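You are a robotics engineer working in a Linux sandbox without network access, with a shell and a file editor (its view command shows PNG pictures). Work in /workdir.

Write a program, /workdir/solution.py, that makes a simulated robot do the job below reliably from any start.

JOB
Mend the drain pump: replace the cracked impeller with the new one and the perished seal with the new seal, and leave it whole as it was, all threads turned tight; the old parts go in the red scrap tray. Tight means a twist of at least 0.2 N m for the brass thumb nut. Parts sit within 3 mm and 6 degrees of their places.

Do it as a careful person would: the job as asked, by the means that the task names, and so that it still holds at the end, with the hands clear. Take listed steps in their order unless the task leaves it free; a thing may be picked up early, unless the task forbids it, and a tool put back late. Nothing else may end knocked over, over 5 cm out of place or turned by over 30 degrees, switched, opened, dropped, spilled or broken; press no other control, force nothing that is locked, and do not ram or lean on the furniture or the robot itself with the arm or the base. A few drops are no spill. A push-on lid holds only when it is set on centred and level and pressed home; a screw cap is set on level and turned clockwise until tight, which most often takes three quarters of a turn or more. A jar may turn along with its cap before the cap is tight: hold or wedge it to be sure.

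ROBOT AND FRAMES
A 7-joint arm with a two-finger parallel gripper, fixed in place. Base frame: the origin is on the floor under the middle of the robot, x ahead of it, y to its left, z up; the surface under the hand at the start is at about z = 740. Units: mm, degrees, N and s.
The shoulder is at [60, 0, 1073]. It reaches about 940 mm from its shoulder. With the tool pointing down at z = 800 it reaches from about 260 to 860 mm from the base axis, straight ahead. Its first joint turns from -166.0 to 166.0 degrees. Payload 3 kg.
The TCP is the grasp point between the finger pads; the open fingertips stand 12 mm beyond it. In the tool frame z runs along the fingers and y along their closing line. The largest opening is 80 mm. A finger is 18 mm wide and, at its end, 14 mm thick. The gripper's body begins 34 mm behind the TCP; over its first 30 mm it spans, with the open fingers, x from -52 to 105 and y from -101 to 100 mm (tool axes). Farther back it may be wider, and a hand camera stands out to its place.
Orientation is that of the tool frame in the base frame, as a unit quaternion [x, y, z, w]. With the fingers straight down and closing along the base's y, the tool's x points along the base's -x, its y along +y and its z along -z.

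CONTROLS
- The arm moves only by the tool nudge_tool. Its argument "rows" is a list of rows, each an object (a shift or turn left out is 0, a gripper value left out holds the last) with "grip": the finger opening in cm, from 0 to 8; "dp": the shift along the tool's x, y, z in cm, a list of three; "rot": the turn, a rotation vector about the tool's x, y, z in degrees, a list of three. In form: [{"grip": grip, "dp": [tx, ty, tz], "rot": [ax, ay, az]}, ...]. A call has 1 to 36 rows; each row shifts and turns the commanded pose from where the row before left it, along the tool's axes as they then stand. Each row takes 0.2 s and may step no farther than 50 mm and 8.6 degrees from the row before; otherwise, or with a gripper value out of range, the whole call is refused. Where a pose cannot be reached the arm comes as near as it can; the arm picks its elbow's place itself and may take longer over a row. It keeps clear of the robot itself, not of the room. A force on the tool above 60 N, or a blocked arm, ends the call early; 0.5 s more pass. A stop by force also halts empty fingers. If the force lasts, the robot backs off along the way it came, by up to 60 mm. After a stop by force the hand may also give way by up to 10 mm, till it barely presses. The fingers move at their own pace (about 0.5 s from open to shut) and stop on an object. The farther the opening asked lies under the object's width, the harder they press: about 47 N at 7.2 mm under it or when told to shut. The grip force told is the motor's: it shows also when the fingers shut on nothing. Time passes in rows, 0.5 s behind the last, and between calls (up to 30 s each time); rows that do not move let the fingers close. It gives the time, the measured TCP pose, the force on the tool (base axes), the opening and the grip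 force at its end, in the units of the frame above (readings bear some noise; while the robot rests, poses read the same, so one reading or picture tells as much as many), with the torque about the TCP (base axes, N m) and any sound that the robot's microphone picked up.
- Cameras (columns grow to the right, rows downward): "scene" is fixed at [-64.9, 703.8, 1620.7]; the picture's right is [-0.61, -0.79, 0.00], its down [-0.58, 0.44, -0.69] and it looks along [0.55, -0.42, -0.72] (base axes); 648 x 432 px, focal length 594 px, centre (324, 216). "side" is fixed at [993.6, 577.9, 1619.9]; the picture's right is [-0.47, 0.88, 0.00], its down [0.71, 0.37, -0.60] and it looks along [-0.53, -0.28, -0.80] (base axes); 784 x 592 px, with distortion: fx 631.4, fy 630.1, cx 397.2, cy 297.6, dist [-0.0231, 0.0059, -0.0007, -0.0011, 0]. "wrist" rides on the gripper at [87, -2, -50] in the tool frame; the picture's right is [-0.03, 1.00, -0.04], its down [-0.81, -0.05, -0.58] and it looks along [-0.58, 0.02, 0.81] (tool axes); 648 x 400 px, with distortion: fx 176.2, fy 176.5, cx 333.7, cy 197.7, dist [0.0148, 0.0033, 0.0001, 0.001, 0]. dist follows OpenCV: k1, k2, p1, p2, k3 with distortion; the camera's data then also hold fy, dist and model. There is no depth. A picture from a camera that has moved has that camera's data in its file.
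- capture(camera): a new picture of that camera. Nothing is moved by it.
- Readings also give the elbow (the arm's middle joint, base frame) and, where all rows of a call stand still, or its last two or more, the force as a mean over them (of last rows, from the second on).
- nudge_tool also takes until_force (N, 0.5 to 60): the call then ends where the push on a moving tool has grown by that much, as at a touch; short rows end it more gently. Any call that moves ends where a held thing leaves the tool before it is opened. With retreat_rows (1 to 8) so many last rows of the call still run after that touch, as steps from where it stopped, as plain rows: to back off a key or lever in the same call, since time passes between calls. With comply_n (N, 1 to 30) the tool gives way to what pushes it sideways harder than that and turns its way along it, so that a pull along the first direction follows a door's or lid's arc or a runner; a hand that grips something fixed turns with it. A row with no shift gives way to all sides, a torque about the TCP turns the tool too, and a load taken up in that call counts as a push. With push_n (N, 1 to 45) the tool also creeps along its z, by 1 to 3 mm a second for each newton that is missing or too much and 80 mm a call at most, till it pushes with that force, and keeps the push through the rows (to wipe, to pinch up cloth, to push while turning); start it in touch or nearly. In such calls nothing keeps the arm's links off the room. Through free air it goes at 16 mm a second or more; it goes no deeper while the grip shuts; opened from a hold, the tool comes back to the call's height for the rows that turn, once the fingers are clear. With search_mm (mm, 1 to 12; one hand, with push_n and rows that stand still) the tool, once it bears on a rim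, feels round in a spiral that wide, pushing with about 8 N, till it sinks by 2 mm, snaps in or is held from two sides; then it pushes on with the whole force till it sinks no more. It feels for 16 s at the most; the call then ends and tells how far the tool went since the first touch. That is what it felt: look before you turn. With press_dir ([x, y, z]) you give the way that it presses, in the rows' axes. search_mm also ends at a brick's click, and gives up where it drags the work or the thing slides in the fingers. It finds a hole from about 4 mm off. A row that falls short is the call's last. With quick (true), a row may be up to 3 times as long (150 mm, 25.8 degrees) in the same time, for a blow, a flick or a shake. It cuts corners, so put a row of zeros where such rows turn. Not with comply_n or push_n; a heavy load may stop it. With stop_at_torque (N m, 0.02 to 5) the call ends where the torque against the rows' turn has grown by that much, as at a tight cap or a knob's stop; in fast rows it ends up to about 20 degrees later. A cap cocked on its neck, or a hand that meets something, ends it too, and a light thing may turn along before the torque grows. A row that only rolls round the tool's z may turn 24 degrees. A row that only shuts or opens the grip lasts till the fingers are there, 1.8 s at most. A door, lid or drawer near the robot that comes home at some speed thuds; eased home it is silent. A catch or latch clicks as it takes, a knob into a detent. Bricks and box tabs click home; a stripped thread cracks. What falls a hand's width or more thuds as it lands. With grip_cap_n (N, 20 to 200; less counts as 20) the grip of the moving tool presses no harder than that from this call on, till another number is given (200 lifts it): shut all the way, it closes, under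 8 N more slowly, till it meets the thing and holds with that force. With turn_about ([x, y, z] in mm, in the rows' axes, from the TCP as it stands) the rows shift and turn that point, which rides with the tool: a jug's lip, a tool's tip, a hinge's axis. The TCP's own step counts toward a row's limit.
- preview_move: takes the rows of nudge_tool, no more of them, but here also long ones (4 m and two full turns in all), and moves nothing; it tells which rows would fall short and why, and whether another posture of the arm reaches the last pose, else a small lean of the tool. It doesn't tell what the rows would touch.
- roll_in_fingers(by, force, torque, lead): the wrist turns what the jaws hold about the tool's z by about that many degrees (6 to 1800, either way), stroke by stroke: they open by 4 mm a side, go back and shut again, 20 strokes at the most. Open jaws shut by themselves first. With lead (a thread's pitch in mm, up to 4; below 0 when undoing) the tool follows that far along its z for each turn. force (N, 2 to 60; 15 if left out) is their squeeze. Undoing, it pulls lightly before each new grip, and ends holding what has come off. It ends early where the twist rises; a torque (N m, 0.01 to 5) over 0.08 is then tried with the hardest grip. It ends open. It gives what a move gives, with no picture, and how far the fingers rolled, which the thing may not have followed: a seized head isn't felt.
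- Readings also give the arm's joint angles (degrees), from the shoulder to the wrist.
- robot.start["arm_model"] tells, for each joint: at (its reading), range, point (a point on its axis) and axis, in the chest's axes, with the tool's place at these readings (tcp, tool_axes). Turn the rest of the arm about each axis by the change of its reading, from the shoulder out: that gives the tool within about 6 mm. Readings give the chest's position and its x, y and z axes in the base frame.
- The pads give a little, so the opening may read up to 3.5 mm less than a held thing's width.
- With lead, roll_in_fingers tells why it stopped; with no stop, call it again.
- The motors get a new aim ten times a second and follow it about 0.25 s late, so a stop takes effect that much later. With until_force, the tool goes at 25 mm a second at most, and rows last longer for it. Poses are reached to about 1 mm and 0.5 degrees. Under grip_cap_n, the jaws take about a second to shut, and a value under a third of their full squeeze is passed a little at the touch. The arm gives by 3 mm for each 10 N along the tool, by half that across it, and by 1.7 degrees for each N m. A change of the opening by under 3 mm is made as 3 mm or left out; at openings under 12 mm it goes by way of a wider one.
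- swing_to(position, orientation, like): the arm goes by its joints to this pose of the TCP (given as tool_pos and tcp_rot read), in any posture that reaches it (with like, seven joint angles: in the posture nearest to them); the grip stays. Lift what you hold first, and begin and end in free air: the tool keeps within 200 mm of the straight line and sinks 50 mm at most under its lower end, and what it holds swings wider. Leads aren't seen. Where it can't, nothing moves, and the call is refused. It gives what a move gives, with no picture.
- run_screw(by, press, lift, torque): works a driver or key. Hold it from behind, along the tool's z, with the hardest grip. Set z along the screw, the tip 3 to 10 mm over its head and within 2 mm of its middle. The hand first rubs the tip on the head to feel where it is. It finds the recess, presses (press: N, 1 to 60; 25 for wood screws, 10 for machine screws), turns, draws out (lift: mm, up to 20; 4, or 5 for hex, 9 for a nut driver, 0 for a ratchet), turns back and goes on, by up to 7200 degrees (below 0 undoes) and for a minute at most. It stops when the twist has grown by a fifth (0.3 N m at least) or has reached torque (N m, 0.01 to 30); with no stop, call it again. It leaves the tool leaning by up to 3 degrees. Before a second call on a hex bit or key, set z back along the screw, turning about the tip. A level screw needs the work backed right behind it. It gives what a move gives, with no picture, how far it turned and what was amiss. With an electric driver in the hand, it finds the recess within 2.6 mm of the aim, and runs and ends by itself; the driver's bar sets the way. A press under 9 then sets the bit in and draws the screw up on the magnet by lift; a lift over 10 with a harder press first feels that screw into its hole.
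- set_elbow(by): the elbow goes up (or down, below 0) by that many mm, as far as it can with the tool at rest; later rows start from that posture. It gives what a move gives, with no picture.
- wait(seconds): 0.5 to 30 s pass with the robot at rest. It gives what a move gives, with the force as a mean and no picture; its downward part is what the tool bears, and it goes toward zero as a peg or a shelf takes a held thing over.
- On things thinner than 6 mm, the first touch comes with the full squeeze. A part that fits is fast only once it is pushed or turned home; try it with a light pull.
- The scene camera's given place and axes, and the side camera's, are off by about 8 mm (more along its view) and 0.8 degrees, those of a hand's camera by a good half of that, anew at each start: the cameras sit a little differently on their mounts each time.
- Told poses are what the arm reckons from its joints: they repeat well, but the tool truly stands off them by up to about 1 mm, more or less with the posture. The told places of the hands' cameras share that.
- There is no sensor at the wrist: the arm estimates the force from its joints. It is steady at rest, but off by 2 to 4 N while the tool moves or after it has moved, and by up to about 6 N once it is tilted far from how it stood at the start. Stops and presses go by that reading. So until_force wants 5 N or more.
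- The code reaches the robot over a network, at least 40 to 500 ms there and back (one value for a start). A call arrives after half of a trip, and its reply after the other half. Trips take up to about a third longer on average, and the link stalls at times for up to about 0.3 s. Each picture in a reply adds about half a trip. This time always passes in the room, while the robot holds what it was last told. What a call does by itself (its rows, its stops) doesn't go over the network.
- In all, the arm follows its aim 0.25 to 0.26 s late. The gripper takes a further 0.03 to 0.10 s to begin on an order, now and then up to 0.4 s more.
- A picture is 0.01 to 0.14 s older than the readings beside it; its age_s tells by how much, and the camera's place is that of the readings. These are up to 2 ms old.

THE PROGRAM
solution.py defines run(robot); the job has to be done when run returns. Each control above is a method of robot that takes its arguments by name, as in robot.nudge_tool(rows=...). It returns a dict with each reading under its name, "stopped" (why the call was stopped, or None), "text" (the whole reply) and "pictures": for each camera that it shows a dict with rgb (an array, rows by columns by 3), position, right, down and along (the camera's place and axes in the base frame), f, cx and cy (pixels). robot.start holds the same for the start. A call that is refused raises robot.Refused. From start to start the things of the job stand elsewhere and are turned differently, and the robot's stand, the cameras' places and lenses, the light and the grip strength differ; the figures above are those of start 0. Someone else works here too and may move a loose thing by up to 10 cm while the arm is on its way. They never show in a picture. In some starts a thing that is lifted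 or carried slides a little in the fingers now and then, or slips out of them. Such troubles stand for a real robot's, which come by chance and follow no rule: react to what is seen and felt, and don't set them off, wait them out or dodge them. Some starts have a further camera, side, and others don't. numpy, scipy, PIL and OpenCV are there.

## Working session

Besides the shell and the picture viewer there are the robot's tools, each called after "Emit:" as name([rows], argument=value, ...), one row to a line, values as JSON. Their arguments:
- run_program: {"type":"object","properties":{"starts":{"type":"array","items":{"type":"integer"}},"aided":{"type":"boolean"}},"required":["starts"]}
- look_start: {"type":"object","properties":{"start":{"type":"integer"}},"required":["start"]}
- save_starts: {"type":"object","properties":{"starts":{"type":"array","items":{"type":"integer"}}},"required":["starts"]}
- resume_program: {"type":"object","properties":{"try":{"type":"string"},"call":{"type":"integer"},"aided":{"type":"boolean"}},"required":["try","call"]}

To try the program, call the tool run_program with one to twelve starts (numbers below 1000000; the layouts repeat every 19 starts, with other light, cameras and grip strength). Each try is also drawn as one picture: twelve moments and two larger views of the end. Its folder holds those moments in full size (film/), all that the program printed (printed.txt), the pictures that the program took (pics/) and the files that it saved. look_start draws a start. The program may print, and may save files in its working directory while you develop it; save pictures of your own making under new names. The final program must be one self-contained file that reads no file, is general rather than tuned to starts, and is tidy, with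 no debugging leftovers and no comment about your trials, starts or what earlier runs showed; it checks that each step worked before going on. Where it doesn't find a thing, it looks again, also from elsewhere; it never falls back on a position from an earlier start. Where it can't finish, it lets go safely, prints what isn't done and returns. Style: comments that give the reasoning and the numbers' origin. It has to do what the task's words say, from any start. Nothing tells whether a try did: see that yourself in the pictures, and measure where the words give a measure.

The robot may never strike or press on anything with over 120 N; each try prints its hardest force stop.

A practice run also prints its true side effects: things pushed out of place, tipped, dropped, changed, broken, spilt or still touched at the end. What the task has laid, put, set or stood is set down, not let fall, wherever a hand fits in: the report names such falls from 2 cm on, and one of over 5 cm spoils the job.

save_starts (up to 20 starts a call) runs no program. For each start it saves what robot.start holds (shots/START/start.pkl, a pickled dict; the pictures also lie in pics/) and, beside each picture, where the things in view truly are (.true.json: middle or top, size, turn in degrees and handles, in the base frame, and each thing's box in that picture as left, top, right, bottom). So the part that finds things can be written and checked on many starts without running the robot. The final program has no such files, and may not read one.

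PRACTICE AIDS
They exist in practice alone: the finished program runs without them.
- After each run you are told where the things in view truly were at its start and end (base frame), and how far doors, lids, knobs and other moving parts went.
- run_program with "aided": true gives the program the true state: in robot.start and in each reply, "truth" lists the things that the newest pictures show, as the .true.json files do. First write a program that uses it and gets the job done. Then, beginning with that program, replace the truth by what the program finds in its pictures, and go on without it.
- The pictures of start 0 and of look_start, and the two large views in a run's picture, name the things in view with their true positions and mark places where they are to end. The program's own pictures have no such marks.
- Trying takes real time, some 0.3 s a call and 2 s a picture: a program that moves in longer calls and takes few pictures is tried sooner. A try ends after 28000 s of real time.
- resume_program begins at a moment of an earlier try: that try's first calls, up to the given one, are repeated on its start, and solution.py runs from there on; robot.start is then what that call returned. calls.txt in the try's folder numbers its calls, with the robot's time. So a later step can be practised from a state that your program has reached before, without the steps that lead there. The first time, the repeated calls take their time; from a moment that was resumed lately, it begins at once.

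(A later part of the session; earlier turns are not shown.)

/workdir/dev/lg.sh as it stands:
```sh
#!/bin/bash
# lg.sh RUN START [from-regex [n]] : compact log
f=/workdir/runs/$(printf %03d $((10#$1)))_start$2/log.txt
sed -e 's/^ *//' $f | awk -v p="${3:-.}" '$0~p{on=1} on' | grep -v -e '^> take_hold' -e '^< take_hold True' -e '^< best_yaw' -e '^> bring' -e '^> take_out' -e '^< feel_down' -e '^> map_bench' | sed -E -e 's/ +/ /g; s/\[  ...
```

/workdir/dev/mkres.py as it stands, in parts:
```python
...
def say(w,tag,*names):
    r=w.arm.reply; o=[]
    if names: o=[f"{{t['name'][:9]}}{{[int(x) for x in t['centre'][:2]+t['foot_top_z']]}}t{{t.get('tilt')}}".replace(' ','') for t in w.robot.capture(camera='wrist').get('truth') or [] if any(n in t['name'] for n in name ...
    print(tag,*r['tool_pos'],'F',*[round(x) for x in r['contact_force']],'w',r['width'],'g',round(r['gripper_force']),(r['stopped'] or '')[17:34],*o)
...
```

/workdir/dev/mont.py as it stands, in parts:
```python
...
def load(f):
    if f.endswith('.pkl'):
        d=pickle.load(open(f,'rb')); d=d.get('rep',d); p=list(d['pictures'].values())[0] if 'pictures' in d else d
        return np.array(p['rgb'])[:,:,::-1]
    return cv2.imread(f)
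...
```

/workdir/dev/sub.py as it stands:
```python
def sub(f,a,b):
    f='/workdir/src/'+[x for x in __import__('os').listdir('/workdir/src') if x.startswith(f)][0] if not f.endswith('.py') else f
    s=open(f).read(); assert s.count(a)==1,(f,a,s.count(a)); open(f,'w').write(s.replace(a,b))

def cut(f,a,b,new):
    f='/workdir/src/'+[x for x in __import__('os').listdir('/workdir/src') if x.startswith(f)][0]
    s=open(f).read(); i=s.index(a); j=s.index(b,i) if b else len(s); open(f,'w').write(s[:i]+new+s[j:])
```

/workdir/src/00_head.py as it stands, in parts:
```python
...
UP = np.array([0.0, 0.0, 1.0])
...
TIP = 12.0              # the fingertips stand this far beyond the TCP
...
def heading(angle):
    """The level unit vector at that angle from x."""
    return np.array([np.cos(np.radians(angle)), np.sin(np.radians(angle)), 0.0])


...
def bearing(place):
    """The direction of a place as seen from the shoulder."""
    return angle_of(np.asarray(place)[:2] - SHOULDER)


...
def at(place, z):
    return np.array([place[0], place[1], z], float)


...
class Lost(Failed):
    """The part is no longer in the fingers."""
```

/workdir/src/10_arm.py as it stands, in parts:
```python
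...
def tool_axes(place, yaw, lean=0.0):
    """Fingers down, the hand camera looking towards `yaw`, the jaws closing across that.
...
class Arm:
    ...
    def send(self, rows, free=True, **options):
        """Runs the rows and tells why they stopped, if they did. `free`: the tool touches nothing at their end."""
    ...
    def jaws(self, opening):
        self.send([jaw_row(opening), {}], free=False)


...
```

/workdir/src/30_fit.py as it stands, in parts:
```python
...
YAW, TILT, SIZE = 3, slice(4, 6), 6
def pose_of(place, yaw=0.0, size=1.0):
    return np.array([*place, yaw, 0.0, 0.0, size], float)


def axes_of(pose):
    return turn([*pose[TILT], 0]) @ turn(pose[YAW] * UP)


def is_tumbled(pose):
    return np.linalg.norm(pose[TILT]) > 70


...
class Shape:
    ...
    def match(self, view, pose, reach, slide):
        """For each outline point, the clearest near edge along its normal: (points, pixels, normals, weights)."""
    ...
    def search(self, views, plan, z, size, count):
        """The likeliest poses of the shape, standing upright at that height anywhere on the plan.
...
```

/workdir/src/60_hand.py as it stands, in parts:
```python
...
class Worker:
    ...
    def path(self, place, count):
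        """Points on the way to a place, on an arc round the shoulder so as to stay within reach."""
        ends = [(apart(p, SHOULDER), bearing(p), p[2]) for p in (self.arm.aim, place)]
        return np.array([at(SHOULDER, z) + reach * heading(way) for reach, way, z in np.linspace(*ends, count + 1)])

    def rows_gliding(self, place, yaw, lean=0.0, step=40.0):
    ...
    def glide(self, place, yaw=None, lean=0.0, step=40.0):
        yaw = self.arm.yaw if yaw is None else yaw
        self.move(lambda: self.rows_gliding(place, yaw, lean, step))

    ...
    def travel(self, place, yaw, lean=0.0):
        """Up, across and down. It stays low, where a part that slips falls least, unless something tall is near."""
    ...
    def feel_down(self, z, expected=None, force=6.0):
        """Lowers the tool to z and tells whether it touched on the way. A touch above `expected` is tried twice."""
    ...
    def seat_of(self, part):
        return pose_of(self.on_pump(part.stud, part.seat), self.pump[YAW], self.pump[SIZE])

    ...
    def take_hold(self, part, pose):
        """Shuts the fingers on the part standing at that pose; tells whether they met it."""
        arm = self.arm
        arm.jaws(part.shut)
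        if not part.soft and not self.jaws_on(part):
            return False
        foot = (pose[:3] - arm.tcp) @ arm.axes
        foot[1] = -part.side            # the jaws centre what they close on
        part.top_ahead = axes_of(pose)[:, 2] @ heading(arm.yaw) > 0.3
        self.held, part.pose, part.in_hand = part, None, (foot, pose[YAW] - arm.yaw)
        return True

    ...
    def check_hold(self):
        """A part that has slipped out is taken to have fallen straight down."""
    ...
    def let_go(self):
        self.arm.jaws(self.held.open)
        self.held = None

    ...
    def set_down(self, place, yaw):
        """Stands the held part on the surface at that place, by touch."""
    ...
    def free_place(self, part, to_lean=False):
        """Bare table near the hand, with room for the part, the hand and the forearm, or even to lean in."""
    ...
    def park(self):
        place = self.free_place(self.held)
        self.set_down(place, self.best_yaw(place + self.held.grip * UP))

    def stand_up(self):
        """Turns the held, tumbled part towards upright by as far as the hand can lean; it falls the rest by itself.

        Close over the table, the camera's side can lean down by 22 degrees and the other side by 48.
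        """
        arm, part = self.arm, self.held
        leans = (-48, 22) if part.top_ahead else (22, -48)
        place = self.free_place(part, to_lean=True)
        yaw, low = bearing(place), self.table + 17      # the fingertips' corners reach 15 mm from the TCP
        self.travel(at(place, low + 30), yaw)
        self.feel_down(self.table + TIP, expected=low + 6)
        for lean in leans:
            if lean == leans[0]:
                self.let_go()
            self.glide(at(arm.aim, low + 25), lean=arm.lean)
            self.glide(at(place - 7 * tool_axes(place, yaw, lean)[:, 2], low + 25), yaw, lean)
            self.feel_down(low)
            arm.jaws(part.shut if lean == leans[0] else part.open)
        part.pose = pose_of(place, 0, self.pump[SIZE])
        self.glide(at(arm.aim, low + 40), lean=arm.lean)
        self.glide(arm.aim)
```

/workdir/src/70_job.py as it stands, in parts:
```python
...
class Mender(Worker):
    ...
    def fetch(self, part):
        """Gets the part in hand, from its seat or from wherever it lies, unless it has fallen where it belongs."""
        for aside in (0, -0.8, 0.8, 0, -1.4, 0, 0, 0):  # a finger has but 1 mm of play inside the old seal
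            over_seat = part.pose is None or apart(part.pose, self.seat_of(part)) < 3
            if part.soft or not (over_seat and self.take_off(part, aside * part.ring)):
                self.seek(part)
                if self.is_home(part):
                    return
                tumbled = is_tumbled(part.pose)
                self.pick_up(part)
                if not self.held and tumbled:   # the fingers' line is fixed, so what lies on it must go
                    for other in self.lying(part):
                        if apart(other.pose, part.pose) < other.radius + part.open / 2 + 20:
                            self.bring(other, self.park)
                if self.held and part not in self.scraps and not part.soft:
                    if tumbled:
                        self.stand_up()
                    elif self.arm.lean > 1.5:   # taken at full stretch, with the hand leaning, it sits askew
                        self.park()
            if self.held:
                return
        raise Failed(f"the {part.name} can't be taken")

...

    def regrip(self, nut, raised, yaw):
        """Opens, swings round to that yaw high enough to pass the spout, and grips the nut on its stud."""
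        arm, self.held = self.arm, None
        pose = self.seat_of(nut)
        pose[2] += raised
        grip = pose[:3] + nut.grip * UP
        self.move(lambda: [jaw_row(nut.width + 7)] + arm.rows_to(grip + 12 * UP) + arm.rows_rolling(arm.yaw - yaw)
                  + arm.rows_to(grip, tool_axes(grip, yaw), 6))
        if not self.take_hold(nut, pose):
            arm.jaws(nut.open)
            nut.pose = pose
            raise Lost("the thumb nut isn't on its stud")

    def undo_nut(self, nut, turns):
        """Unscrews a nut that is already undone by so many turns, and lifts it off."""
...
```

```bash
cd /workdir && grep -n -B16 -m1 "isn't on its stud" runs/036_start21/log.txt | sed -E 's/ +/ /g; s/ q .*(STOP)/ \1/; s/ q -?[0-9.]+ -?[0-9.]+//' | cut -c1-150; echo; T=1 W=200 dev/lg.sh 36 25 'STATE fit_cover' 400 | grep -e ' v0' -e '^L' -e find_pump | head -50
```

```text
823- < take_hold True
824- in_hand ([-0.07 -0. 19.76],-196.46)
825- #352 t768.9 n14 {'stop_at_torque': 0.35} [513.0, 423.6, 846.2] [ 0.2 -0.2 -52. ] F [9.6, 0.8, 0.8] Tz -0.17 w 27.5 g 55.0 
826- > regrip thumb nut 0.54 236.33
827- #353 t773.7 n18 [509.1, 424.9, 844.9] [ 0.2 0. -123.7] F [-0.3, -0.1, 1.3] Tz 0.01 w 34.3 g 0.0 
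828- > take_hold thumb nut [509.24 424.93 826.13 39.88 0. 0. 0.99]
829- #354 t775.0 n2 [511.9, 422.8, 845.7] [ 0.2 0. -123.9] F [4.1, -1.6, 0.5] Tz 0.02 w 27.5 g 55.0 
830- < take_hold True
831- in_hand ([ 0.26 -0. 19.56],-196.46)
832- #355 t778.4 n14 {'stop_at_torque': 0.35} [513.7, 423.0, 844.7] [ 0.1 -0.3 -51.3] F [15.4, 2.1, 0.5] Tz 0.19 w 27.5 g 55.1 
833- > regrip thumb nut 0 236.33
834- #356 t783.5 n17 [509.0, 425.7, 854.6] [ 0.5 0.2 -123.4] F [-4.3, -3.1, 19.9] Tz -0.02 w 34.3 g 0.1 
835- > take_hold thumb nut [509.24 424.93 825.59 39.88 0. 0. 0.99]
836- #357 t784.7 n2 [506.7, 428.3, 855.1] [ 0. 0.3 -123. ] F [-8.5, 2.5, 19.4] Tz -0.09 w 0.0 g 40.4 
837- < take_hold False
838- #358 t786.7 n2 [507.1, 428.5, 855.1] [ 0.1 0.1 -122.9] F [0.2, -0.7, 1.4] Tz -0.12 w 42.2 g 0.1 
839: ! regrip Lost("the thumb nut isn't on its stud")

#251 v030 T:b-nut[721.0,373.0,748.0,763.0]y23t0 T:b-nut[685.0,429.0,748.0,763.0]y32t0
L 1v [684.49 428.65 748.15 356.34] 0.38
L 1v [684.49 428.65 748.15 356.34] 0.38
L 1v [684.63 439.88 760.82 0.78 102.21 6.53 0.92] 0.18
L 1v [677.76 439.62 760.82 30.21 71.65 58.47 0.92] 0.20
L 1v [683.81 432.96 760.82 59.87 50.87 74.36 0.92] 0.24
L 1v [677.19 431.31 760.82 91.97 -3.73 83.09 0.92] 0.25
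L 1v [672.1 417.32 760.82 120.04 -60.31 67.26 0.92] 0.31
L 1v [680.72 422.79 760.82 146.23 -73.25 50.1 0.92] 0.26
L 1v [685.86 420.18 760.82 179.05 -88.71 5.86 0.92] 0.25
L 1v [688.49 428.2 760.82 209.97 -79.64 -51.52 0.92] 0.20
L 1v [695.72 422.7 760.82 239.93 -55.13 -73.93 0.92] 0.20
L 1v [696.05 430.46 760.82 268.92 2.8 -98.19 0.92] 0.17
L 1v [694.84 435.71 760.82 301.96 52.45 -77.66 0.92] 0.18
L 1v [691.99 439. 760.82 333.77 74.82 -53.64 0.92] 0.20
L 1v [681.86 425.46 763.75 0.25 182.21 -0.55 0.92] 0.22
#258 v031 T:d-pump[546.0,568.0,747.0,849.0]y-96t0 T:n-impeller[546.0,568.0,812.0,844.0]y-156t0 T:n-seal[546.0,568.0,821.0,828.0]y-7t0 T:p-cover[546.0,568.0,828.0,865.0]y-96t0 T:b-nut[540.0,518.0,862.0
L 1v [545.01 567.44 748.15 83.58] 0.39
L 1v [538.75 516.16 861.01 356.29 1.09 -0.92 0.92] 0.50
#294 v032 T:b-nut[721.0,373.0,748.0,763.0]y23t0
L 1v [719.63 372.9 748.15 347.14] 0.37
L 1v [719.63 372.9 748.15 347.14] 0.37
L 1v [720.45 383.6 760.82 -0.2 104.91 0.03 0.92] 0.19
L 1v [715.38 385.09 760.82 30.71 76.49 51.25 0.92] 0.22
L 1v [718.78 376.76 760.82 60.15 56.96 69.06 0.92] 0.21
L 1v [713.09 375.08 760.82 90.83 -2.74 82.03 0.92] 0.24
L 1v [714.03 369.67 760.82 123.95 -48.6 77.45 0.92] 0.24
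L 1v [715.79 367.41 760.82 153.2 -72.87 47.91 0.92] 0.26
L 1v [722.18 365.63 760.82 177.43 -81.49 4.78 0.92] 0.26
L 1v [723.62 371.79 760.82 209.94 -73. -50.97 0.92] 0.18
L 1v [732.55 369.37 760.82 239.62 -47.85 -74.74 0.92] 0.23
L 1v [731.41 373.98 760.82 268.42 -4.21 -96.81 0.92] 0.20
L 1v [731.19 380.66 760.82 304.9 45.7 -72.14 0.92] 0.21
L 1v [726.59 384.67 760.82 327.75 75.29 -38.16 0.92] 0.20
L 1v [716.88 370.03 763.75 -0.17 182.51 0.15 0.92] 0.21
#303 v033 T:d-pump[546.0,568.0,747.0,849.0]y-97t0 T:n-impeller[545.0,568.0,812.0,844.0]y-156t0 T:n-seal[546.0,568.0,821.0,828.0]y-8t0 T:p-cover[545.0,568.0,828.0,865.0]y-97t0 T:b-nut[552.0,619.0,861.0
L 1v [544.31 568.02 748.15 83.35] 0.35
L 1v [550.47 617.39 859.68 347.13 0.54 -0.75 0.92] 0.51
```

```bash
cd /workdir && grep -e '^ *#\(29[0-9]\|3[0-5][0-9]\) ' runs/036_start21/log.txt | sed -E 's/ +/ /g; s/ q .*(STOP)/ \1/; s/ q -?[0-9.]+ -?[0-9.]+//; s/\{.stop_at_torque.: 0.35\}/T/; s/ g [0-9.]+//; s/T:[nbp]-[^ ]*//g; s/, /,/g' | cut -c1-125 | grep -v 'w 34'
```

```text
 #290 t612.1 n14 T [424.4,356.4,848.3] [ 0. 0. -51.] F [1.4,-2.9,0.9] Tz -0.16 w 27.2 
 #292 t617.6 n2 [424.8,356.4,848.3] [ 0.3 0.1 -122.6] F [2.4,0.1,2.7] Tz 0.0 w 27.5 
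 #293 t621.0 n14 T [424.3,356.2,847.3] [ 0.1 0. -50.7] F [3.9,-2.1,1.9] Tz -0.12 w 27.5 
 #295 t626.9 n2 [424.4,355.9,846.9] [ 0.1 0.1 -122.8] F [1.4,-2.2,3.3] Tz -0.18 w 27.5 
 #296 t632.4 n14 T [424.7,355.9,846.1] [ 0. 0.3 -50.7] F [2.5,-1.8,3.5] Tz -0.15 w 27.5 
 #298 t637.6 n2 [424.8,356.1,846.3] [ 0. 0. -122.8] F [1.3,-0.4,2.1] Tz 0.05 w 27.2 
 #299 t641.1 n14 T [424.7,356.1,845.5] [ -0.2 0.1 -51.2] F [0.8,-1.0,1.0] Tz -0.05 w 27.2 
 #301 t646.5 n2 [425.0,356.0,845.5] [ -0.1 -0.1 -122.8] F [3.9,-0.9,0.9] Tz -0.1 w 27.9 
 #302 t650.0 n14 T [424.7,356.1,844.8] [ 0. -0.1 -48.7] F [1.5,2.7,1.9] Tz -0.31 w 27.9 STOP in row 14: torque
 #303 t654.1 n16 [424.3,356.7,845.2] [ -0.1 0.2 -121.6] F [-0.8,1.8,2.9] Tz -0.18 w 35.0 
 #304 t655.3 n2 [425.4,356.2,845.2] [ -0.1 0.2 -121.8] F [2.8,1.2,1.8] Tz 0.04 w 27.2 
 #305 t656.3 n12 T [425.4,356.2,845.2] [ 0. 0.3 -123.4] F [1.2,-0.4,3.4] Tz -0.53 w 27.2 STOP in row 2: torque
 #306 t657.5 n2 [425.3,356.2,845.2] [ 0. 0.3 -122.6] F [1.8,0.6,1.0] Tz -0.35 w 41.1 
 #307 t658.5 n2 [423.7,356.8,867.4] [ -0.2 -0.1 -122.8] F [0.7,0.6,-0.7] Tz -0.19 w 41.1 
 #308 t659.8 n2 [423.7,356.7,867.2] [ -0.2 -0.1 -122.8] F [0.7,0.6,-0.7] Tz -0.2 w 10.2 
 #309 t661.9 n8 {'until_force': 6.0} [424.0,356.3,855.1] [ -0.2 -0.1 -122.8] F [0.0,0.3,1.5] Tz -0.08 w 10.2 STOP in row 7: t
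 #310 t662.7 n1 [423.3,356.5,860.4] [ -0.3 -0.1 -122.8] F [-1.3,0.4,0.0] Tz -0.31 w 10.2 
 #311 t663.6 n1 [423.7,356.5,885.8] [ 0.4 0.2 -122.6] F [0.2,-0.2,0.6] Tz -0.2 w 10.2 
 #312 t667.0 n13 [657.7,466.3,791.2] [ -0. -0.1 -131.8] F [0.7,1.3,1.7] Tz -0.13 w 10.2 
 #313 t668.3 n2 [657.7,466.2,791.2] [ -0. -0.1 -131.8] F [0.6,1.3,1.8] Tz -0.13 w 50.3 
 #314 v032 
 #315 t669.8 n2 [657.7,466.2,791.2] [ -0. -0.1 -131.8] F [0.6,1.3,1.8] Tz -0.14 w 41.1 
 #316 t670.6 n1 [656.7,465.8,781.9] [ -0. -0.1 -131.8] F [1.1,2.0,1.5] Tz -0.33 w 41.1 
 #317 t673.6 n12 {'until_force': 6.0} [657.6,465.5,752.7] [ -0. -0.1 -131.8] F [0.3,-0.2,1.5] Tz 0.02 w 41.1 
 #318 t674.9 n2 [657.7,465.5,752.9] [ -0. -0.1 -131.8] F [0.6,-0.2,1.8] Tz -0.01 w 27.5 
 #319 t676.5 n5 [657.2,465.7,777.9] [ -0. -0.1 -131.8] F [2.3,1.2,0.6] Tz 0.08 w 27.5 
 #320 t679.4 n11 [510.1,425.0,876.3] [ 0.1 0.2 -131.8] F [0.1,-0.6,1.8] Tz -0.09 w 27.5 
 #321 v033 T:d-pump[468.0,390.0,733.0,843.0]y-141t0    
 #322 t680.5 n1 [509.9,424.9,867.5] [ 0. 0.1 -131.8] F [-1.3,1.3,1.5] Tz -0.07 w 27.5 
 #323 t681.7 n3 [509.9,424.8,867.5] [ 0. 0.1 -131.8] F [1.4,0.8,0.8] Tz -0.29 w 27.5 
 #324 t683.0 n3 [509.9,425.1,868.3] [ 0. 0.1 -131.8] F [0.8,0.1,-0.1] Tz -0.09 w 27.5 
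 #325 t684.3 n3 [509.8,425.5,867.8] [ 0. 0.1 -131.8] F [1.0,-0.2,1.8] Tz 0.0 w 27.5 
 #326 t685.5 n3 [509.5,425.3,868.4] [ 0. 0.1 -131.8] F [0.4,-0.4,0.0] Tz -0.17 w 27.5 
 #327 t687.4 n11 {'until_force': 5} [509.8,424.8,857.2] [ 0. 0.1 -131.8] F [0.2,-1.2,-0.3] Tz -0.37 w 27.5 STOP in row 6: tou
 #328 t688.8 n7 {'until_force': 5} [510.2,424.7,852.8] [ 0. 0.1 -131.8] F [2.1,-1.4,-0.6] Tz -0.07 w 27.5 STOP in row 3: touc
 #330 t691.8 n2 [510.3,424.3,852.3] [ 0. 0.3 -123.8] F [2.6,-1.5,-0.1] Tz -0.22 w 27.2 
 #331 t698.0 n14 T [510.5,424.2,851.3] [ -0. -0.3 -52. ] F [3.9,1.7,-0.1] Tz 0.09 w 27.2 
 #333 t703.8 n2 [510.3,424.2,851.5] [ 0.2 0.3 -123.7] F [5.1,-1.7,1.6] Tz -0.1 w 27.9 
 #334 t707.2 n14 T [510.6,424.1,850.3] [ -0. -0.3 -51.7] F [6.2,2.4,0.9] Tz 0.02 w 27.9 
 #336 t713.1 n2 [510.6,424.4,850.8] [ 0.1 -0.1 -123.7] F [4.1,0.0,1.5] Tz -0.18 w 27.5 
 #337 t718.1 n14 T [510.8,424.4,850.1] [ 0.1 -0.2 -51.8] F [4.4,0.2,1.7] Tz 0.07 w 27.5 
 #339 t723.8 n2 [510.5,423.7,850.2] [ 0.3 -0.2 -123.9] F [2.4,-1.6,-1.0] Tz -0.27 w 27.2 
 #340 t729.6 n14 T [511.4,423.8,849.3] [ 0. -0.4 -51.7] F [9.6,1.0,-0.4] Tz -0.07 w 27.5 
 #342 t735.5 n2 [510.9,423.7,849.0] [ -0.1 0.1 -123.5] F [4.4,-2.3,1.1] Tz -0.22 w 27.9 
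 #343 t740.6 n14 T [511.7,423.7,848.2] [ -0.1 -0. -51.7] F [9.9,2.4,1.1] Tz -0.11 w 27.9 
 #345 t746.5 n2 [511.3,423.9,848.4] [ -0. -0.3 -123.7] F [2.9,-1.1,1.5] Tz 0.02 w 27.2 
 #346 t750.0 n14 T [511.8,423.9,847.7] [ -0. -0.3 -51.4] F [6.5,0.9,1.9] Tz -0.23 w 27.2 
 #348 t755.9 n2 [511.1,423.6,847.7] [ 0.1 -0.2 -123.9] F [4.5,0.0,1.9] Tz 0.02 w 27.5 
 #349 t759.3 n14 T [512.5,423.6,847.0] [ 0.2 -0.3 -51.8] F [8.2,-1.3,0.7] Tz -0.3 w 27.5 
 #351 t765.4 n2 [511.8,423.2,846.7] [ 0.1 0.2 -124.1] F [7.7,-0.7,1.9] Tz 0.12 w 27.5 
 #352 t768.9 n14 T [513.0,423.6,846.2] [ 0.2 -0.2 -52. ] F [9.6,0.8,0.8] Tz -0.17 w 27.5 
 #354 t775.0 n2 [511.9,422.8,845.7] [ 0.2 0. -123.9] F [4.1,-1.6,0.5] Tz 0.02 w 27.5 
 #355 t778.4 n14 T [513.7,423.0,844.7] [ 0.1 -0.3 -51.3] F [15.4,2.1,0.5] Tz 0.19 w 27.5 
 #357 t784.7 n2 [506.7,428.3,855.1] [ 0. 0.3 -123. ] F [-8.5,2.5,19.4] Tz -0.09 w 0.0 
 #358 t786.7 n2 [507.1,428.5,855.1] [ 0.1 0.1 -122.9] F [0.2,-0.7,1.4] Tz -0.12 w 42.2 
 #359 t791.0 n18 [509.6,424.9,883.3] [ 0.1 0.3 -51.6] F [1.2,1.2,1.7] Tz -0.07 w 42.2 
```

```bash
cd /workdir && grep -e ' v03[3-9]' runs/036_start21/log.txt | sed -E 's/ +/ /g; s/T:[np]-[^ ]*//g' | cut -c1-200; cat > dev/drift.py <<'E'
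import sys,glob,re,numpy as np
for run in sys.argv[1:]:
  for d in sorted(glob.glob(f'/workdir/runs/{int(run):03d}_start*')):
    out=[];cur=None;aim=None
    for l in open(d+'/log.txt'):
        l=l.strip()
        if l.startswith('> undo_nut') or l.startswith('> do_up_nut'): cur=[l[2].upper()];out.append(cur)
        if l.startswith('> take_hold thumb') and cur: aim=np.array(re.search(r'\[(.*?)\]',l)[1].split()[:2],float)
        elif l.startswith('> '): 
            if not l.startswith('> regrip'): aim=None
        m=re.match(r'#\d+ t\S+ n(\d+) (\{.*\})? ?\[(.*?)\].*F \[(.*?)\]',l)
        if m and aim is not None and int(m[1])>=6 and ' w 2' in l: cur.append((np.linalg.norm(np.array(m[3].split(',')[:2],float)-aim),np.linalg.norm(np.array(m[4].split(',')[:2],float))))
    print(d.split('start')[1],*[f"{c[0]}{c[1][0]:.1f}>{max(x[0] for x in c[1:]):.1f}/{max(x[1] for x in c[1:]):.0f}N" for c in out if len(c)>1])
E
python3 dev/drift.py 36 32
```

```text
 #321 v033 T:d-pump[468.0,390.0,733.0,843.0]y-141t0    T:b-nut[510.0,425.0,856.0,873.0]y-79t0
 #360 v034 T:d-pump[469.0,392.0,733.0,843.0]y-143t0    T:b-nut[513.0,424.0,826.0,843.0]y-151t0
 #396 v035 T:d-pump[469.0,392.0,733.0,843.0]y-143t0    T:b-nut[512.0,425.0,857.0,874.0]y-77t0
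19 U0.8>0.8/5N U0.9>2.1/7N D0.6>1.1/4N D0.8>1.4/4N
20 U0.4>0.8/6N U1.2>1.4/8N D0.9>1.4/8N D0.3>0.9/4N
21 U0.3>0.4/4N U0.1>0.6/2N D0.3>1.5/4N D1.5>4.9/16N U0.6>1.1/5N D1.4>2.4/6N
22 U0.4>0.9/4N U0.3>0.5/2N D0.5>0.9/4N D0.6>1.1/4N
23 U0.1>0.3/3N U0.5>0.9/4N D1.0>1.4/6N D0.4>1.1/4N
24 U0.4>0.9/3N U0.7>0.7/1N U0.5>0.6/2N D0.3>1.1/5N D0.3>0.5/3N
25 U0.5>0.5/3N U0.3>0.4/3N D0.8>0.8/4N D1.1>1.1/5N
26 U1.0>1.0/6N U1.1>1.7/8N D0.8>0.8/4N D0.5>0.6/5N
0 U0.7>0.8/5N U0.9>1.1/5N D0.6>1.3/6N D0.7>0.7/6N
11 U0.8>0.9/4N U0.7>1.2/6N D0.3>1.1/4N
12 U0.4>0.5/2N U1.0>1.4/7N
14 U1.0>1.0/3N U1.0>1.5/7N D1.4>1.4/6N D0.1>0.7/2N
15 U0.4>0.7/2N U0.6>1.2/6N
16 U0.2>0.6/3N U0.3>0.8/3N D0.8>1.1/4N D0.8>0.8/4N
17 U0.8>1.3/5N U1.4>1.8/9N D0.6>1.1/4N D0.1>0.4/5N
18 U0.1>0.9/3N U0.1>0.7/2N D0.1>1.1/6N D0.2>0.6/3N
```

```bash
cd /workdir && python3 - <<'E'
import sys; sys.path.insert(0,'dev')
from sub import *
sub('70','''    def regrip(self, nut, raised, yaw):
        """Opens, swings round to that yaw high enough to pass the spout, and grips the nut on its stud."""
        arm, self.held = self.arm, None
        pose = self.seat_of(nut)
''','''    def follow_stud(self):
        """Jaws that hold a nut on its stud draw the arm aside, which shows along their line where the stud truly is."""
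        if self.held:
            line = heading(self.arm.yaw + 90)
            self.pump[:3] += 0.6 * line * (line @ (self.arm.tcp - self.seat_of(self.held)[:3]))

    def regrip(self, nut, raised, yaw):
        """Opens, swings round to that yaw high enough to pass the spout, and grips the nut on its stud."""
        self.follow_stud()
        arm, pose, self.held = self.arm, self.seat_of(nut), None
''')
sub('70','''            raise Lost("the thumb nut isn't on its stud")
''','''            raise Lost("the thumb nut isn't on its stud")
        self.follow_stud()
''')
E
python3 - <<'E'
import pickle,glob
for s in (26,22,20):
  for f in sorted(glob.glob(f'/workdir/runs/036_start{s}/v*.pkl')):
    d=pickle.load(open(f,'rb')); t=[t for t in d['rep']['truth'] if 'scrap' in t['name']]
    if t: print(f[-7:-4],(t[0].get('centre') or t[0].get('top'))[:2],end=' ')
  print()
E
W=130 dev/lg.sh 36 26 '^> scrap$' 75 | grep -v -e 'n[345] \[8[01]'
```

```text
001 [760.0, 490.0] 002 [760.0, 490.0] 003 [760.0, 490.0] 004 [760.0, 490.0] 005 [760.0, 490.0] 006 [760.0, 490.0] 007 [760.0, 490.0] 008 [760.0, 490.0] 009 [760.0, 490.0] 010 [760.0, 490.0] 011 [760.0, 490.0] 012 [760.0, 490.0] 013 [760.0, 490.0] 014 [760.0, 490.0] 015 [760.0, 490.0] 016 [760.0, 490.0] 017 [761.0, 491.0] 018 [761.0, 491.0] 019 [769.0, 493.0] 020 [769.0, 493.0] 021 [769.0, 493.0] 022 [769.0, 493.0] 023 [769.0, 493.0] 024 [769.0, 493.0] 025 [769.0, 493.0] 026 [769.0, 493.0] 027 [769.0, 493.0] 028 [769.0, 493.0] 029 [769.0, 493.0] 030 [769.0, 493.0] 031 [769.0, 493.0] 032 [769.0, 493.0] 033 [769.0, 493.0] 034 [769.0, 493.0] 035 [769.0, 493.0] 036 [769.0, 493.0] 
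001 [508.0, 541.0] 002 [508.0, 541.0] 003 [508.0, 541.0] 004 [508.0, 541.0] 005 [508.0, 541.0] 006 [508.0, 541.0] 007 [508.0, 541.0] 008 [508.0, 541.0] 009 [508.0, 541.0] 010 [508.0, 541.0] 011 [508.0, 541.0] 012 [508.0, 541.0] 013 [508.0, 541.0] 014 [508.0, 541.0] 015 [508.0, 541.0] 016 [508.0, 541.0] 017 [508.0, 542.0] 018 [508.0, 542.0] 019 [509.0, 543.0] 020 [509.0, 543.0] 021 [509.0, 543.0] 022 [509.0, 543.0] 023 [509.0, 543.0] 024 [509.0, 543.0] 025 [509.0, 543.0] 026 [509.0, 543.0] 027 [509.0, 543.0] 028 [509.0, 543.0] 029 [509.0, 543.0] 030 [509.0, 543.0] 031 [509.0, 543.0] 032 [509.0, 543.0] 033 [509.0, 543.0] 
001 [352.0, 611.0] 002 [352.0, 611.0] 003 [352.0, 611.0] 004 [352.0, 611.0] 005 [352.0, 611.0] 006 [352.0, 611.0] 007 [352.0, 611.0] 008 [352.0, 611.0] 009 [352.0, 611.0] 010 [352.0, 611.0] 011 [352.0, 611.0] 012 [352.0, 611.0] 013 [352.0, 611.0] 014 [352.0, 611.0] 015 [352.0, 611.0] 016 [352.0, 611.0] 017 [352.0, 611.0] 018 [352.0, 611.0] 019 [352.0, 613.0] 020 [352.0, 613.0] 021 [352.0, 613.0] 022 [352.0, 613.0] 023 [352.0, 613.0] 024 [352.0, 613.0] 025 [352.0, 613.0] 026 [352.0, 613.0] 027 [352.0, 613.0] 028 [352.0, 613.0] 029 [352.0, 613.0] 030 [352.0, 613.0] 031 [352.0, 613.0] 032 [352.0, 613.0] 033 [352.0, 613.0] 
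> scrap
> set_down [708.23 480.46 752.51] 36.55
#153 t346.6 n25 [705.9,479.1,829.0] [0.1 -1.4 36.5] F [-0.8,0.8,0.4] Tz -0.05 w 12.2 g 55.8 
#154 t347.9 n3 [706.3,478.2,801.4] [-0.1 -2. 36.5] F [-0.2,0.6,1.0] Tz 0.02 w 12.2 g 55.9 
> feel_down 773.34
#155 t350.7 n12 u6 [706.2,479.0,784.4] [-0.1 -2. 36.5] F [-0.6,0.9,0.3] Tz -0.06 w 12.2 g 56.1 STOP in row 11: touch
#156 t352.1 n2 [706.2,478.9,784.3] [-0.1 -2. 36.5] F [-0.6,1.0,0.3] Tz -0.07 w 26.2 g 0.1 
#157 t353.3 n3 [706.2,478.3,821.7] [0.3 -1.4 36.5] F [0.2,0.1,1.2] Tz -0.06 w 26.2 g 0.0 
#158 t354.6 n2 [706.3,478.4,821.9] [0.1 -1.4 36.5] F [0.3,0.0,1.1] Tz -0.18 w 70.3 g 0.1 
#159 v017
> spot cracked impeller [707.39 479.83 752.51 107.79] 1v
L 1v [707.57 479.35 752.51 106.97] 0.37
L 1v [707.57 479.35 752.51 106.97] 0.37
< spot [707.57 479.35 752.51 106.97]
> fetch perished seal
> take_off perished seal 0
#160 t360.7 n25 [810.8,214.9,879.4] [0.3 -0. 97.3] F [1.0,-0.5,1.5] Tz -0.18 w 70.3 g 0.0 
#161 v018
L 1v [810.25 214.4 748.51 97.31] 0.41
> proud perished seal
#162 t362.2 n2 [810.5,214.4,855.1] [0.4 0.1 97.3] F [0.8,-0.2,-0.3] Tz 0.0 w 70.3 g 0.0 
#163 t363.5 n2 [810.6,214.5,855.3] [0.4 0.1 97.3] F [0.9,-0.2,-0.4] Tz 0.02 w 38.4 g 0.1 
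> feel_down 837.48
#164 t365.8 n8 u6 [810.7,214.2,843.8] [0.2 -0. 97.3] F [-0.2,0.7,0.1] Tz -0.04 w 38.4 g 0.2 STOP in row 8: touch
#165 t366.7 n1 [810.4,214.0,849.4] [0.2 -0. 97.3] F [0.0,0.9,-0.5] Tz -0.05 w 38.4 g 0.0 
< proud 0.32
> lift_off perished seal 0.00 0
#166 t368.0 n2 [810.4,214.0,849.4] [0.2 -0. 97.3] F [0.1,1.0,-0.4] Tz -0.08 w 10.3 g 0.0 
> settle [785.27 211.22 848.8 ] M
#167 t369.3 n3 [784.8,211.6,848.4] [0.2 -0. 97.3] F [0.2,-0.4,1.0] Tz -0.06 w 10.3 g 0.1 
#168 t370.6 n3 [785.1,211.8,848.7] [0.2 -0. 97.3] F [0.6,0.1,0.7] Tz -0.03 w 10.3 g 0.1 
#169 t371.9 n3 [785.2,210.7,848.8] [0.2 -0. 97.3] F [0.5,0.1,0.4] Tz -0.13 w 10.3 g 0.0 
#170 t373.2 n3 [785.2,211.2,849.1] [0.2 -0. 97.3] F [0.4,0.2,0.9] Tz -0.07 w 10.3 g 0.1 
> feel_down 840.40
#171 t374.7 n4 u6 [785.1,211.2,840.2] [0.2 -0. 97.3] F [0.4,1.2,0.9] Tz 0.07 w 10.3 g 0.2 
#172 t376.0 n2 [785.1,211.2,840.4] [0.2 -0. 97.3] F [0.4,1.2,1.1] Tz 0.07 w 4.2 g 56.0 
in_hand ([0.02 -25.18 15.2 ],0.05)
#173 t378.5 n9 u14 [785.0,211.4,873.6] [0.2 -0. 97.3] F [0.3,0.2,1.6] Tz -0.14 w 4.2 g 56.1 
< take_off True
> scrap
> set_down [773.57 499.76 752.51] 77.47
#174 t382.6 n16 [744.7,501.7,800.9] [-11.2 -12.8 78.5] F [0.2,-0.3,-0.2] Tz -0.12 w 4.2 g 56.0 
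#175 t383.8 n3 [744.0,502.1,774.3] [-12.7 -13.6 78.8] F [-0.2,0.8,0.1] Tz -0.05 w 4.2 g 55.9 
> feel_down 746.02
#176 t385.5 n12 u6 [744.5,502.7,770.3] [-12.7 -13.6 78.8] F [0.1,0.4,1.7] Tz -0.12 w 4.2 g 55.8 STOP in row 5: touch
#177 t387.0 n10 u6 [745.7,502.3,770.2] [-12.9 -13.7 78.8] F [-0.2,0.5,2.1] Tz -0.02 w 4.2 g 55.4 STOP in row 4: touch
#178 t388.3 n2 [744.2,502.1,769.8] [-12.4 -13.9 78.8] F [-0.1,0.9,1.4] Tz -0.05 w 10.3 g 0.0 
#179 t389.6 n3 [744.6,502.2,807.7] [-11.4 -12.4 78.9] F [-0.5,-0.4,0.6] Tz -0.02 w 10.3 g 0.1 
#180 t391.3 n2 [744.7,502.3,807.7] [-11.4 -12.4 78.9] F [-0.5,-0.3,0.9] Tz -0.03 w 69.9 g 0.0 
#181 v019
> spot perished seal [773.52 498.98 752.51 77.49] 1v
L 1v [772.17 500.2 753.85 77.49] 0.29
< spot [772.17 500.2 753.85 77.49]
STATE scrap_old_parts call 181
> fetch new impeller
> seek new impeller
#182 t398.8 n32 [498.7,156.6,817.6] [0.1 0.2 49.4] F [0.0,0.5,1.2] Tz 0.03 w 69.9 g 0.0 
#183 t400.1 n2 [498.6,156.4,817.2] [0.1 0.2 49.4] F [0.0,0.5,1.1] Tz 0.02 w 50.2 g 0.1 
#184 v020
> spot new impeller [499.14 156.04 748.72 22.12] 1v
L 1v [499.36 155.75 748.51 21.32] 0.30
L 1v [499.36 155.75 748.51 21.32] 0.30
< spot [499.36 155.75 748.51 21.32]
> pick_up new impeller
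#185 t401.8 n2 [498.6,156.4,817.2] [0.1 0.2 49.4] F [0.1,0.5,1.1] Tz 0.01 w 26.2 g 0.0 
> settle [499.36 155.75 807.66] M 0.50
#186 t402.8 n1 [499.5,156.1,807.6] [0.1 0.2 49.4] F [-0.4,0.1,1.7] Tz 0.04 w 26.2 g 0.0 
> feel_down 779.39
#187 t405.9 n12 u6 [499.5,155.6,779.2] [0.1 0.2 49.4] F [0.9,0.4,1.1] Tz -0.11 w 26.2 g 0.1 
#188 t407.2 n2 [499.5,155.5,779.3] [0.1 0.2 49.4] F [0.9,0.4,1.2] Tz -0.11 w 11.8 g 56.4 
in_hand ([-0.21 -0. 30.79],-28.14)
#189 t408.9 n5 [499.8,155.3,804.1] [0.1 0.2 49.4] F [0.0,-1.1,-0.3] Tz -0.11 w 11.8 g 55.9 
> fit_impeller
> slip_on 88.00 65.44 14.88 12
> line_up 88.00 65.44
```

```bash
cd /workdir && python3 - <<'E'
import sys; sys.path.insert(0,'dev')
from sub import *
sub('60','''        part.top_ahead = axes_of(pose)[:, 2] @ heading(arm.yaw) > 0.3
''','')
cut('60','    def stand_up(self):',None,'''    def stand_up(self, top):
        """Turns the held part, whose top points that way, towards upright; it falls the rest by itself.

        With the fingers on the table, the camera's side can lean down by 22 degrees and the other side by 48.
        A nut on its head needs more than that to tip onto its side, so it is let go 10 mm higher.
        """
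        arm, part, on_head = self.arm, self.held, top[2] < -0.9
        first, last = (-48, 22) if top @ heading(arm.yaw) > 0.3 else (22, -57 if on_head else -48)
        place = self.free_place(part, to_lean=True)
        yaw, low = bearing(place), self.table + 17      # the fingertips' corners reach 15 mm from the TCP
        self.travel(at(place, low + 30), yaw)
        self.feel_down(self.table + TIP, expected=low + 6)
        self.let_go()
        part.pose = pose_of(place, 0, self.pump[SIZE])
        for lean, z, opening in ((first, low, part.shut), (last, low + 10 * on_head, part.open)):
            self.glide(at(arm.aim, low + 30), lean=arm.lean)
            self.glide(at(place - 7 * tool_axes(place, yaw, lean)[:, 2], low + 30), yaw, lean)
            self.feel_down(z)
            arm.jaws(opening)
        self.glide(at(arm.aim, low + 55), lean=arm.lean)
        self.glide(arm.aim)
''')
sub('70','''                tumbled = is_tumbled(part.pose)
''','''                tumbled, top = is_tumbled(part.pose), axes_of(part.pose)[:, 2]
''')
sub('70','self.stand_up()','self.stand_up(top)')
E
cat > dev/x1.py <<'E'
def drop(w,to,lean=0,step=40):
    arm=w.arm; w.glide(at(arm.aim,to[2]),bearing(arm.aim),lean)
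    rows=w.rows_gliding(to,arm.yaw,lean,step); rows[max(len(rows)-3,0)]['grip']=7; arm.send(rows); arm.jaws(0)
    try: w.check_hold()
    except Lost: pass
    w.glide(arm.aim+40*UP)
def exp(w,robot):
    arm=w.arm; nut=w.nuts[0]; imp=w.new_impeller
    for part,name,xy,h,lean in ((nut,'nut',(400,200),175,0),(nut,'nut',(420,180),60,-80),(nut,'nut',(400,200),175,-40),(imp,'new imp',(430,-230),70,-85)):
        try:
            w.fetch(part); drop(w,at(xy,w.table+h),lean); say(w,'dropped',name)
            w.fetch(part); say(w,'got',name)
            if lean==-40: w.park()
        except Failed as e: print(e)
E
python3 dev/mkres.py runs/032_start12 open_pump dev/x1.py && python3 -c "import solution"; python3 - <<'E'
import pickle
d=pickle.load(open('/workdir/runs/032_start12/v002.pkl','rb'))
for t in d['rep']['truth']: print(t['name'],t.get('centre') or t.get('top'),t.get('size'))
E
```

```text
drain pump [501.0, 182.0, 800.0] [182.0, 132.0, 111.0]
new impeller [549.0, -170.0, 762.0] [43.0, 40.0, 35.0]
new seal [552.0, -50.0, 760.0] [59.0, 59.0, 7.0]
pump cover [501.0, 182.0, 852.0] [138.0, 67.0, 41.0]
brass thumb nut [462.0, 222.0, 847.0] [29.0, 29.0, 17.0]
brass thumb nut [539.0, 142.0, 847.0] [29.0, 29.0, 17.0]
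perished seal [501.0, 182.0, 829.0] [59.0, 59.0, 7.0]
pump scrap [513.0, 480.0, 748.0] [117.0, 170.0]
red scrap tray [513.0, 480.0, 756.0] [123.0, 177.0, 24.0]
rice box [804.0, 211.0, 839.0] [120.0, 70.0, 190.0]
```

```bash
cd /workdir && cat > dev/x1.py <<'E'
def drop(w,to,lean=0,step=40):
    arm=w.arm; w.travel(to+(110,0,0),bearing(to)); w.glide(arm.aim,lean=lean)
    rows=w.rows_gliding(to,arm.yaw,lean,step); rows[max(len(rows)-3,0)]['grip']=7; arm.send(rows); arm.jaws(0)
    try: w.check_hold()
    except Lost: pass
    w.glide(arm.aim+40*UP)
def exp(w,robot):
    arm=w.arm; nut=w.nuts[0]; imp=w.new_impeller
    for part,name,xy,h,lean in ((nut,'nut',(440,-260),175,0),(nut,'nut',(440,-260),90,-70),(nut,'nut',(440,-260),175,-40),(imp,'new imp',(430,-260),90,-70)):
        try:
            w.fetch(part); drop(w,at(xy,w.table+h),lean); say(w,'dropped',name)
            w.fetch(part); say(w,'got',name)
            if lean==-40: w.set_down(at((392,355),w.table),60)
        except Failed as e: print(e)
E
python3 dev/mkres.py runs/032_start12 open_pump dev/x1.py && python3 -c "import solution"
```

```text
(no output)
```

Emit:
resume_program(try="032_start12", call=139, aided=true)

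```text
start 12: the program ran to its end; ended at 625 s after 188 calls; force stops 0; side effects: pump impeller is still touched; picture: runs/037_start12/film.png
truly, at the start (base frame, mm): drain pump middle [501.0, 182.0, 800.0], turned -46.0 degrees; new impeller middle [549.0, -170.0, 762.0], turned -83.0 degrees; new seal middle [552.0, -50.0, 760.0], turned -106.0 degrees; pump cover middle [501.0, 182.0, 852.0], turned -46.0 degrees; brass thumb nut middle [462.0, 222.0, 847.0], turned -46.0 degrees; brass thumb nut middle [539.0, 142.0, 847.0], turned -46.0 degrees; perished seal middle [501.0, 182.0, 829.0], turned -46.0 degrees; pump scrap top [513.0, 480.0, 748.0], turned -92.0 degrees; spares board middle [505.0, -37.0, 750.0], turned -106.0 degrees
truly, at the end (base frame, mm): drain pump middle [501.0, 182.0, 800.0], turned -47.0 degrees; new impeller middle [656.0, -240.0, 786.0], turned 128.0 degrees; new seal middle [552.0, -50.0, 760.0], turned -106.0 degrees; pump cover middle [721.0, -39.0, 764.0], turned -73.0 degrees; brass thumb nut middle [602.0, 361.0, 753.0], turned 17.0 degrees; brass thumb nut middle [392.0, 355.0, 753.0], turned 47.0 degrees; cracked impeller middle [501.0, 182.0, 833.0], turned -47.0 degrees; perished seal middle [501.0, 182.0, 829.0], turned -47.0 degrees; pump scrap top [513.0, 480.0, 748.0], turned -92.0 degrees; spares board middle [505.0, -37.0, 750.0], turned -106.0 degrees
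dropped 440.0 -259.6 958.3 F 2 0 2 w 0.0 g 45  brassthu[602,361,744,761]t0 brassthu[441,-221,744,761]t180
got 613.4 -279.3 788.6 F 1 0 0 w 28.2 g 64  brassthu[602,361,744,761]t0 brassthu[613,-279,769,786]t0
dropped 439.3 -260.1 873.6 F 1 -1 1 w 0.0 g 49  brassthu[602,361,744,761]t0 brassthu[516,-243,744,761]t0
got 516.0 -242.7 788.0 F 1 0 0 w 27.9 g 64  brassthu[602,361,744,761]t0 brassthu[516,-243,769,786]t0
dropped 440.3 -260.0 959.0 F 1 1 0 w 0.0 g 45  brassthu[602,361,744,761]t0 brassthu[513,-231,744,761]t0
got 513.3 -231.0 788.7 F -1 0 -1 w 27.7 g 64  brassthu[602,361,744,761]t0 brassthu[513,-231,769,786]t0
dropped 429.9 -260.3 874.0 F 1 0 0 w 0.0 g 47  newimpel[657,-240,744,779]t0
got 657.3 -240.5 801.4 F 2 0 0 w 12.9 g 64  newimpel[656,-240,769,804]t0
```

```bash
cd /workdir && T=1 W=120 dev/lg.sh 37 12 . 900 | grep -e '^> stand_up' -e '^< spot' -e '^< find' -e '^> pick' -e 'b-nut' -e '^!' -e '^> fetch' | head -50
```

```text
> fetch thumb nut
#3 v001 T:b-nut[392.0,355.0,744.0,761.0]y153t0
< spot [391.53 355.65 743.89 189.52]
> pick_up thumb nut
#16 v002 T:b-nut[441.0,-221.0,744.0,761.0]y161t180
> fetch thumb nut
#19 v003 T:b-nut[441.0,-221.0,744.0,761.0]y161t180
< find_part [441.85 -220.65 741.66 -0.6]
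#27 v006 T:b-nut[441.0,-221.0,744.0,761.0]y161t180
< spot [441.2 -221.03 761.06 -0.05 178.06 0.89 1.01]
#30 v007 T:b-nut[441.0,-221.0,744.0,761.0]y161t180
< spot [441.32 -221.11 761.06 -3.06 178.61 5.16 1.01]
> pick_up thumb nut
> stand_up [0. -0.02 -1. ]
#51 v008 T:b-nut[613.0,-279.0,744.0,761.0]y-20t0
< find_part [613.74 -278.41 743.49 0.71]
#59 v011 T:b-nut[613.0,-279.0,744.0,761.0]y-20t0
< spot [613.73 -278.9 743.89 0.71]
> pick_up thumb nut
#65 v012 T:b-nut[613.0,-279.0,769.0,786.0]y-20t0
> fetch thumb nut
#67 v013 T:d-pump[502.0,182.0,744.0,855.0]y-46t0 T:b-nut[539.0,143.0,879.0,896.0]y-81t0 T:c-impeller[502.0,182.0,815.0,8
#74 v014 T:d-pump[502.0,182.0,744.0,855.0]y-46t0 T:b-nut[540.0,142.0,845.0,862.0]y-49t0 T:c-impeller[502.0,182.0,815.0,8
< spot [540.71 141.36 843.74 133.81 -0.86 2.1 1.01]
> pick_up thumb nut
> fetch thumb nut
< find_part [516.59 -242.34 742.79 0.22]
#97 v019 T:b-nut[516.0,-243.0,744.0,761.0]y-38t0
< spot [516.46 -242.55 743.89 0.22]
> pick_up thumb nut
#103 v020 T:b-nut[516.0,-243.0,769.0,786.0]y-38t0
> fetch thumb nut
#105 v021 T:d-pump[501.0,182.0,744.0,855.0]y-47t0 T:b-nut[541.0,143.0,878.0,896.0]y-98t0 T:c-impeller[501.0,182.0,815.0,
#112 v022 T:d-pump[501.0,182.0,744.0,855.0]y-46t0 T:b-nut[540.0,142.0,845.0,862.0]y-84t0 T:c-impeller[501.0,182.0,815.0,
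< spot [538.8 141.75 844.5 133.74 -0.82 4.25 1.01]
> pick_up thumb nut
> fetch thumb nut
< find_part [513.46 -229.95 744.35 -0.08]
#138 v027 T:n-impeller[549.0,-170.0,744.0,779.0]y-83t0 T:b-nut[513.0,-231.0,744.0,761.0]y-30t0
< spot [513.45 -230.65 743.89 -0.08]
> pick_up thumb nut
#144 v028 T:b-nut[513.0,-231.0,769.0,786.0]y-30t0
> fetch new impeller
< spot [550.62 -169.51 743.89 36.34]
> pick_up new impeller
> fetch new impeller
< find_stray [385.95 -229.06 743.89 0.]
< find_part [656.73 -239.61 743.95 8.52]
< spot [657.68 -240.53 743.89 7.87]
> pick_up new impeller
```

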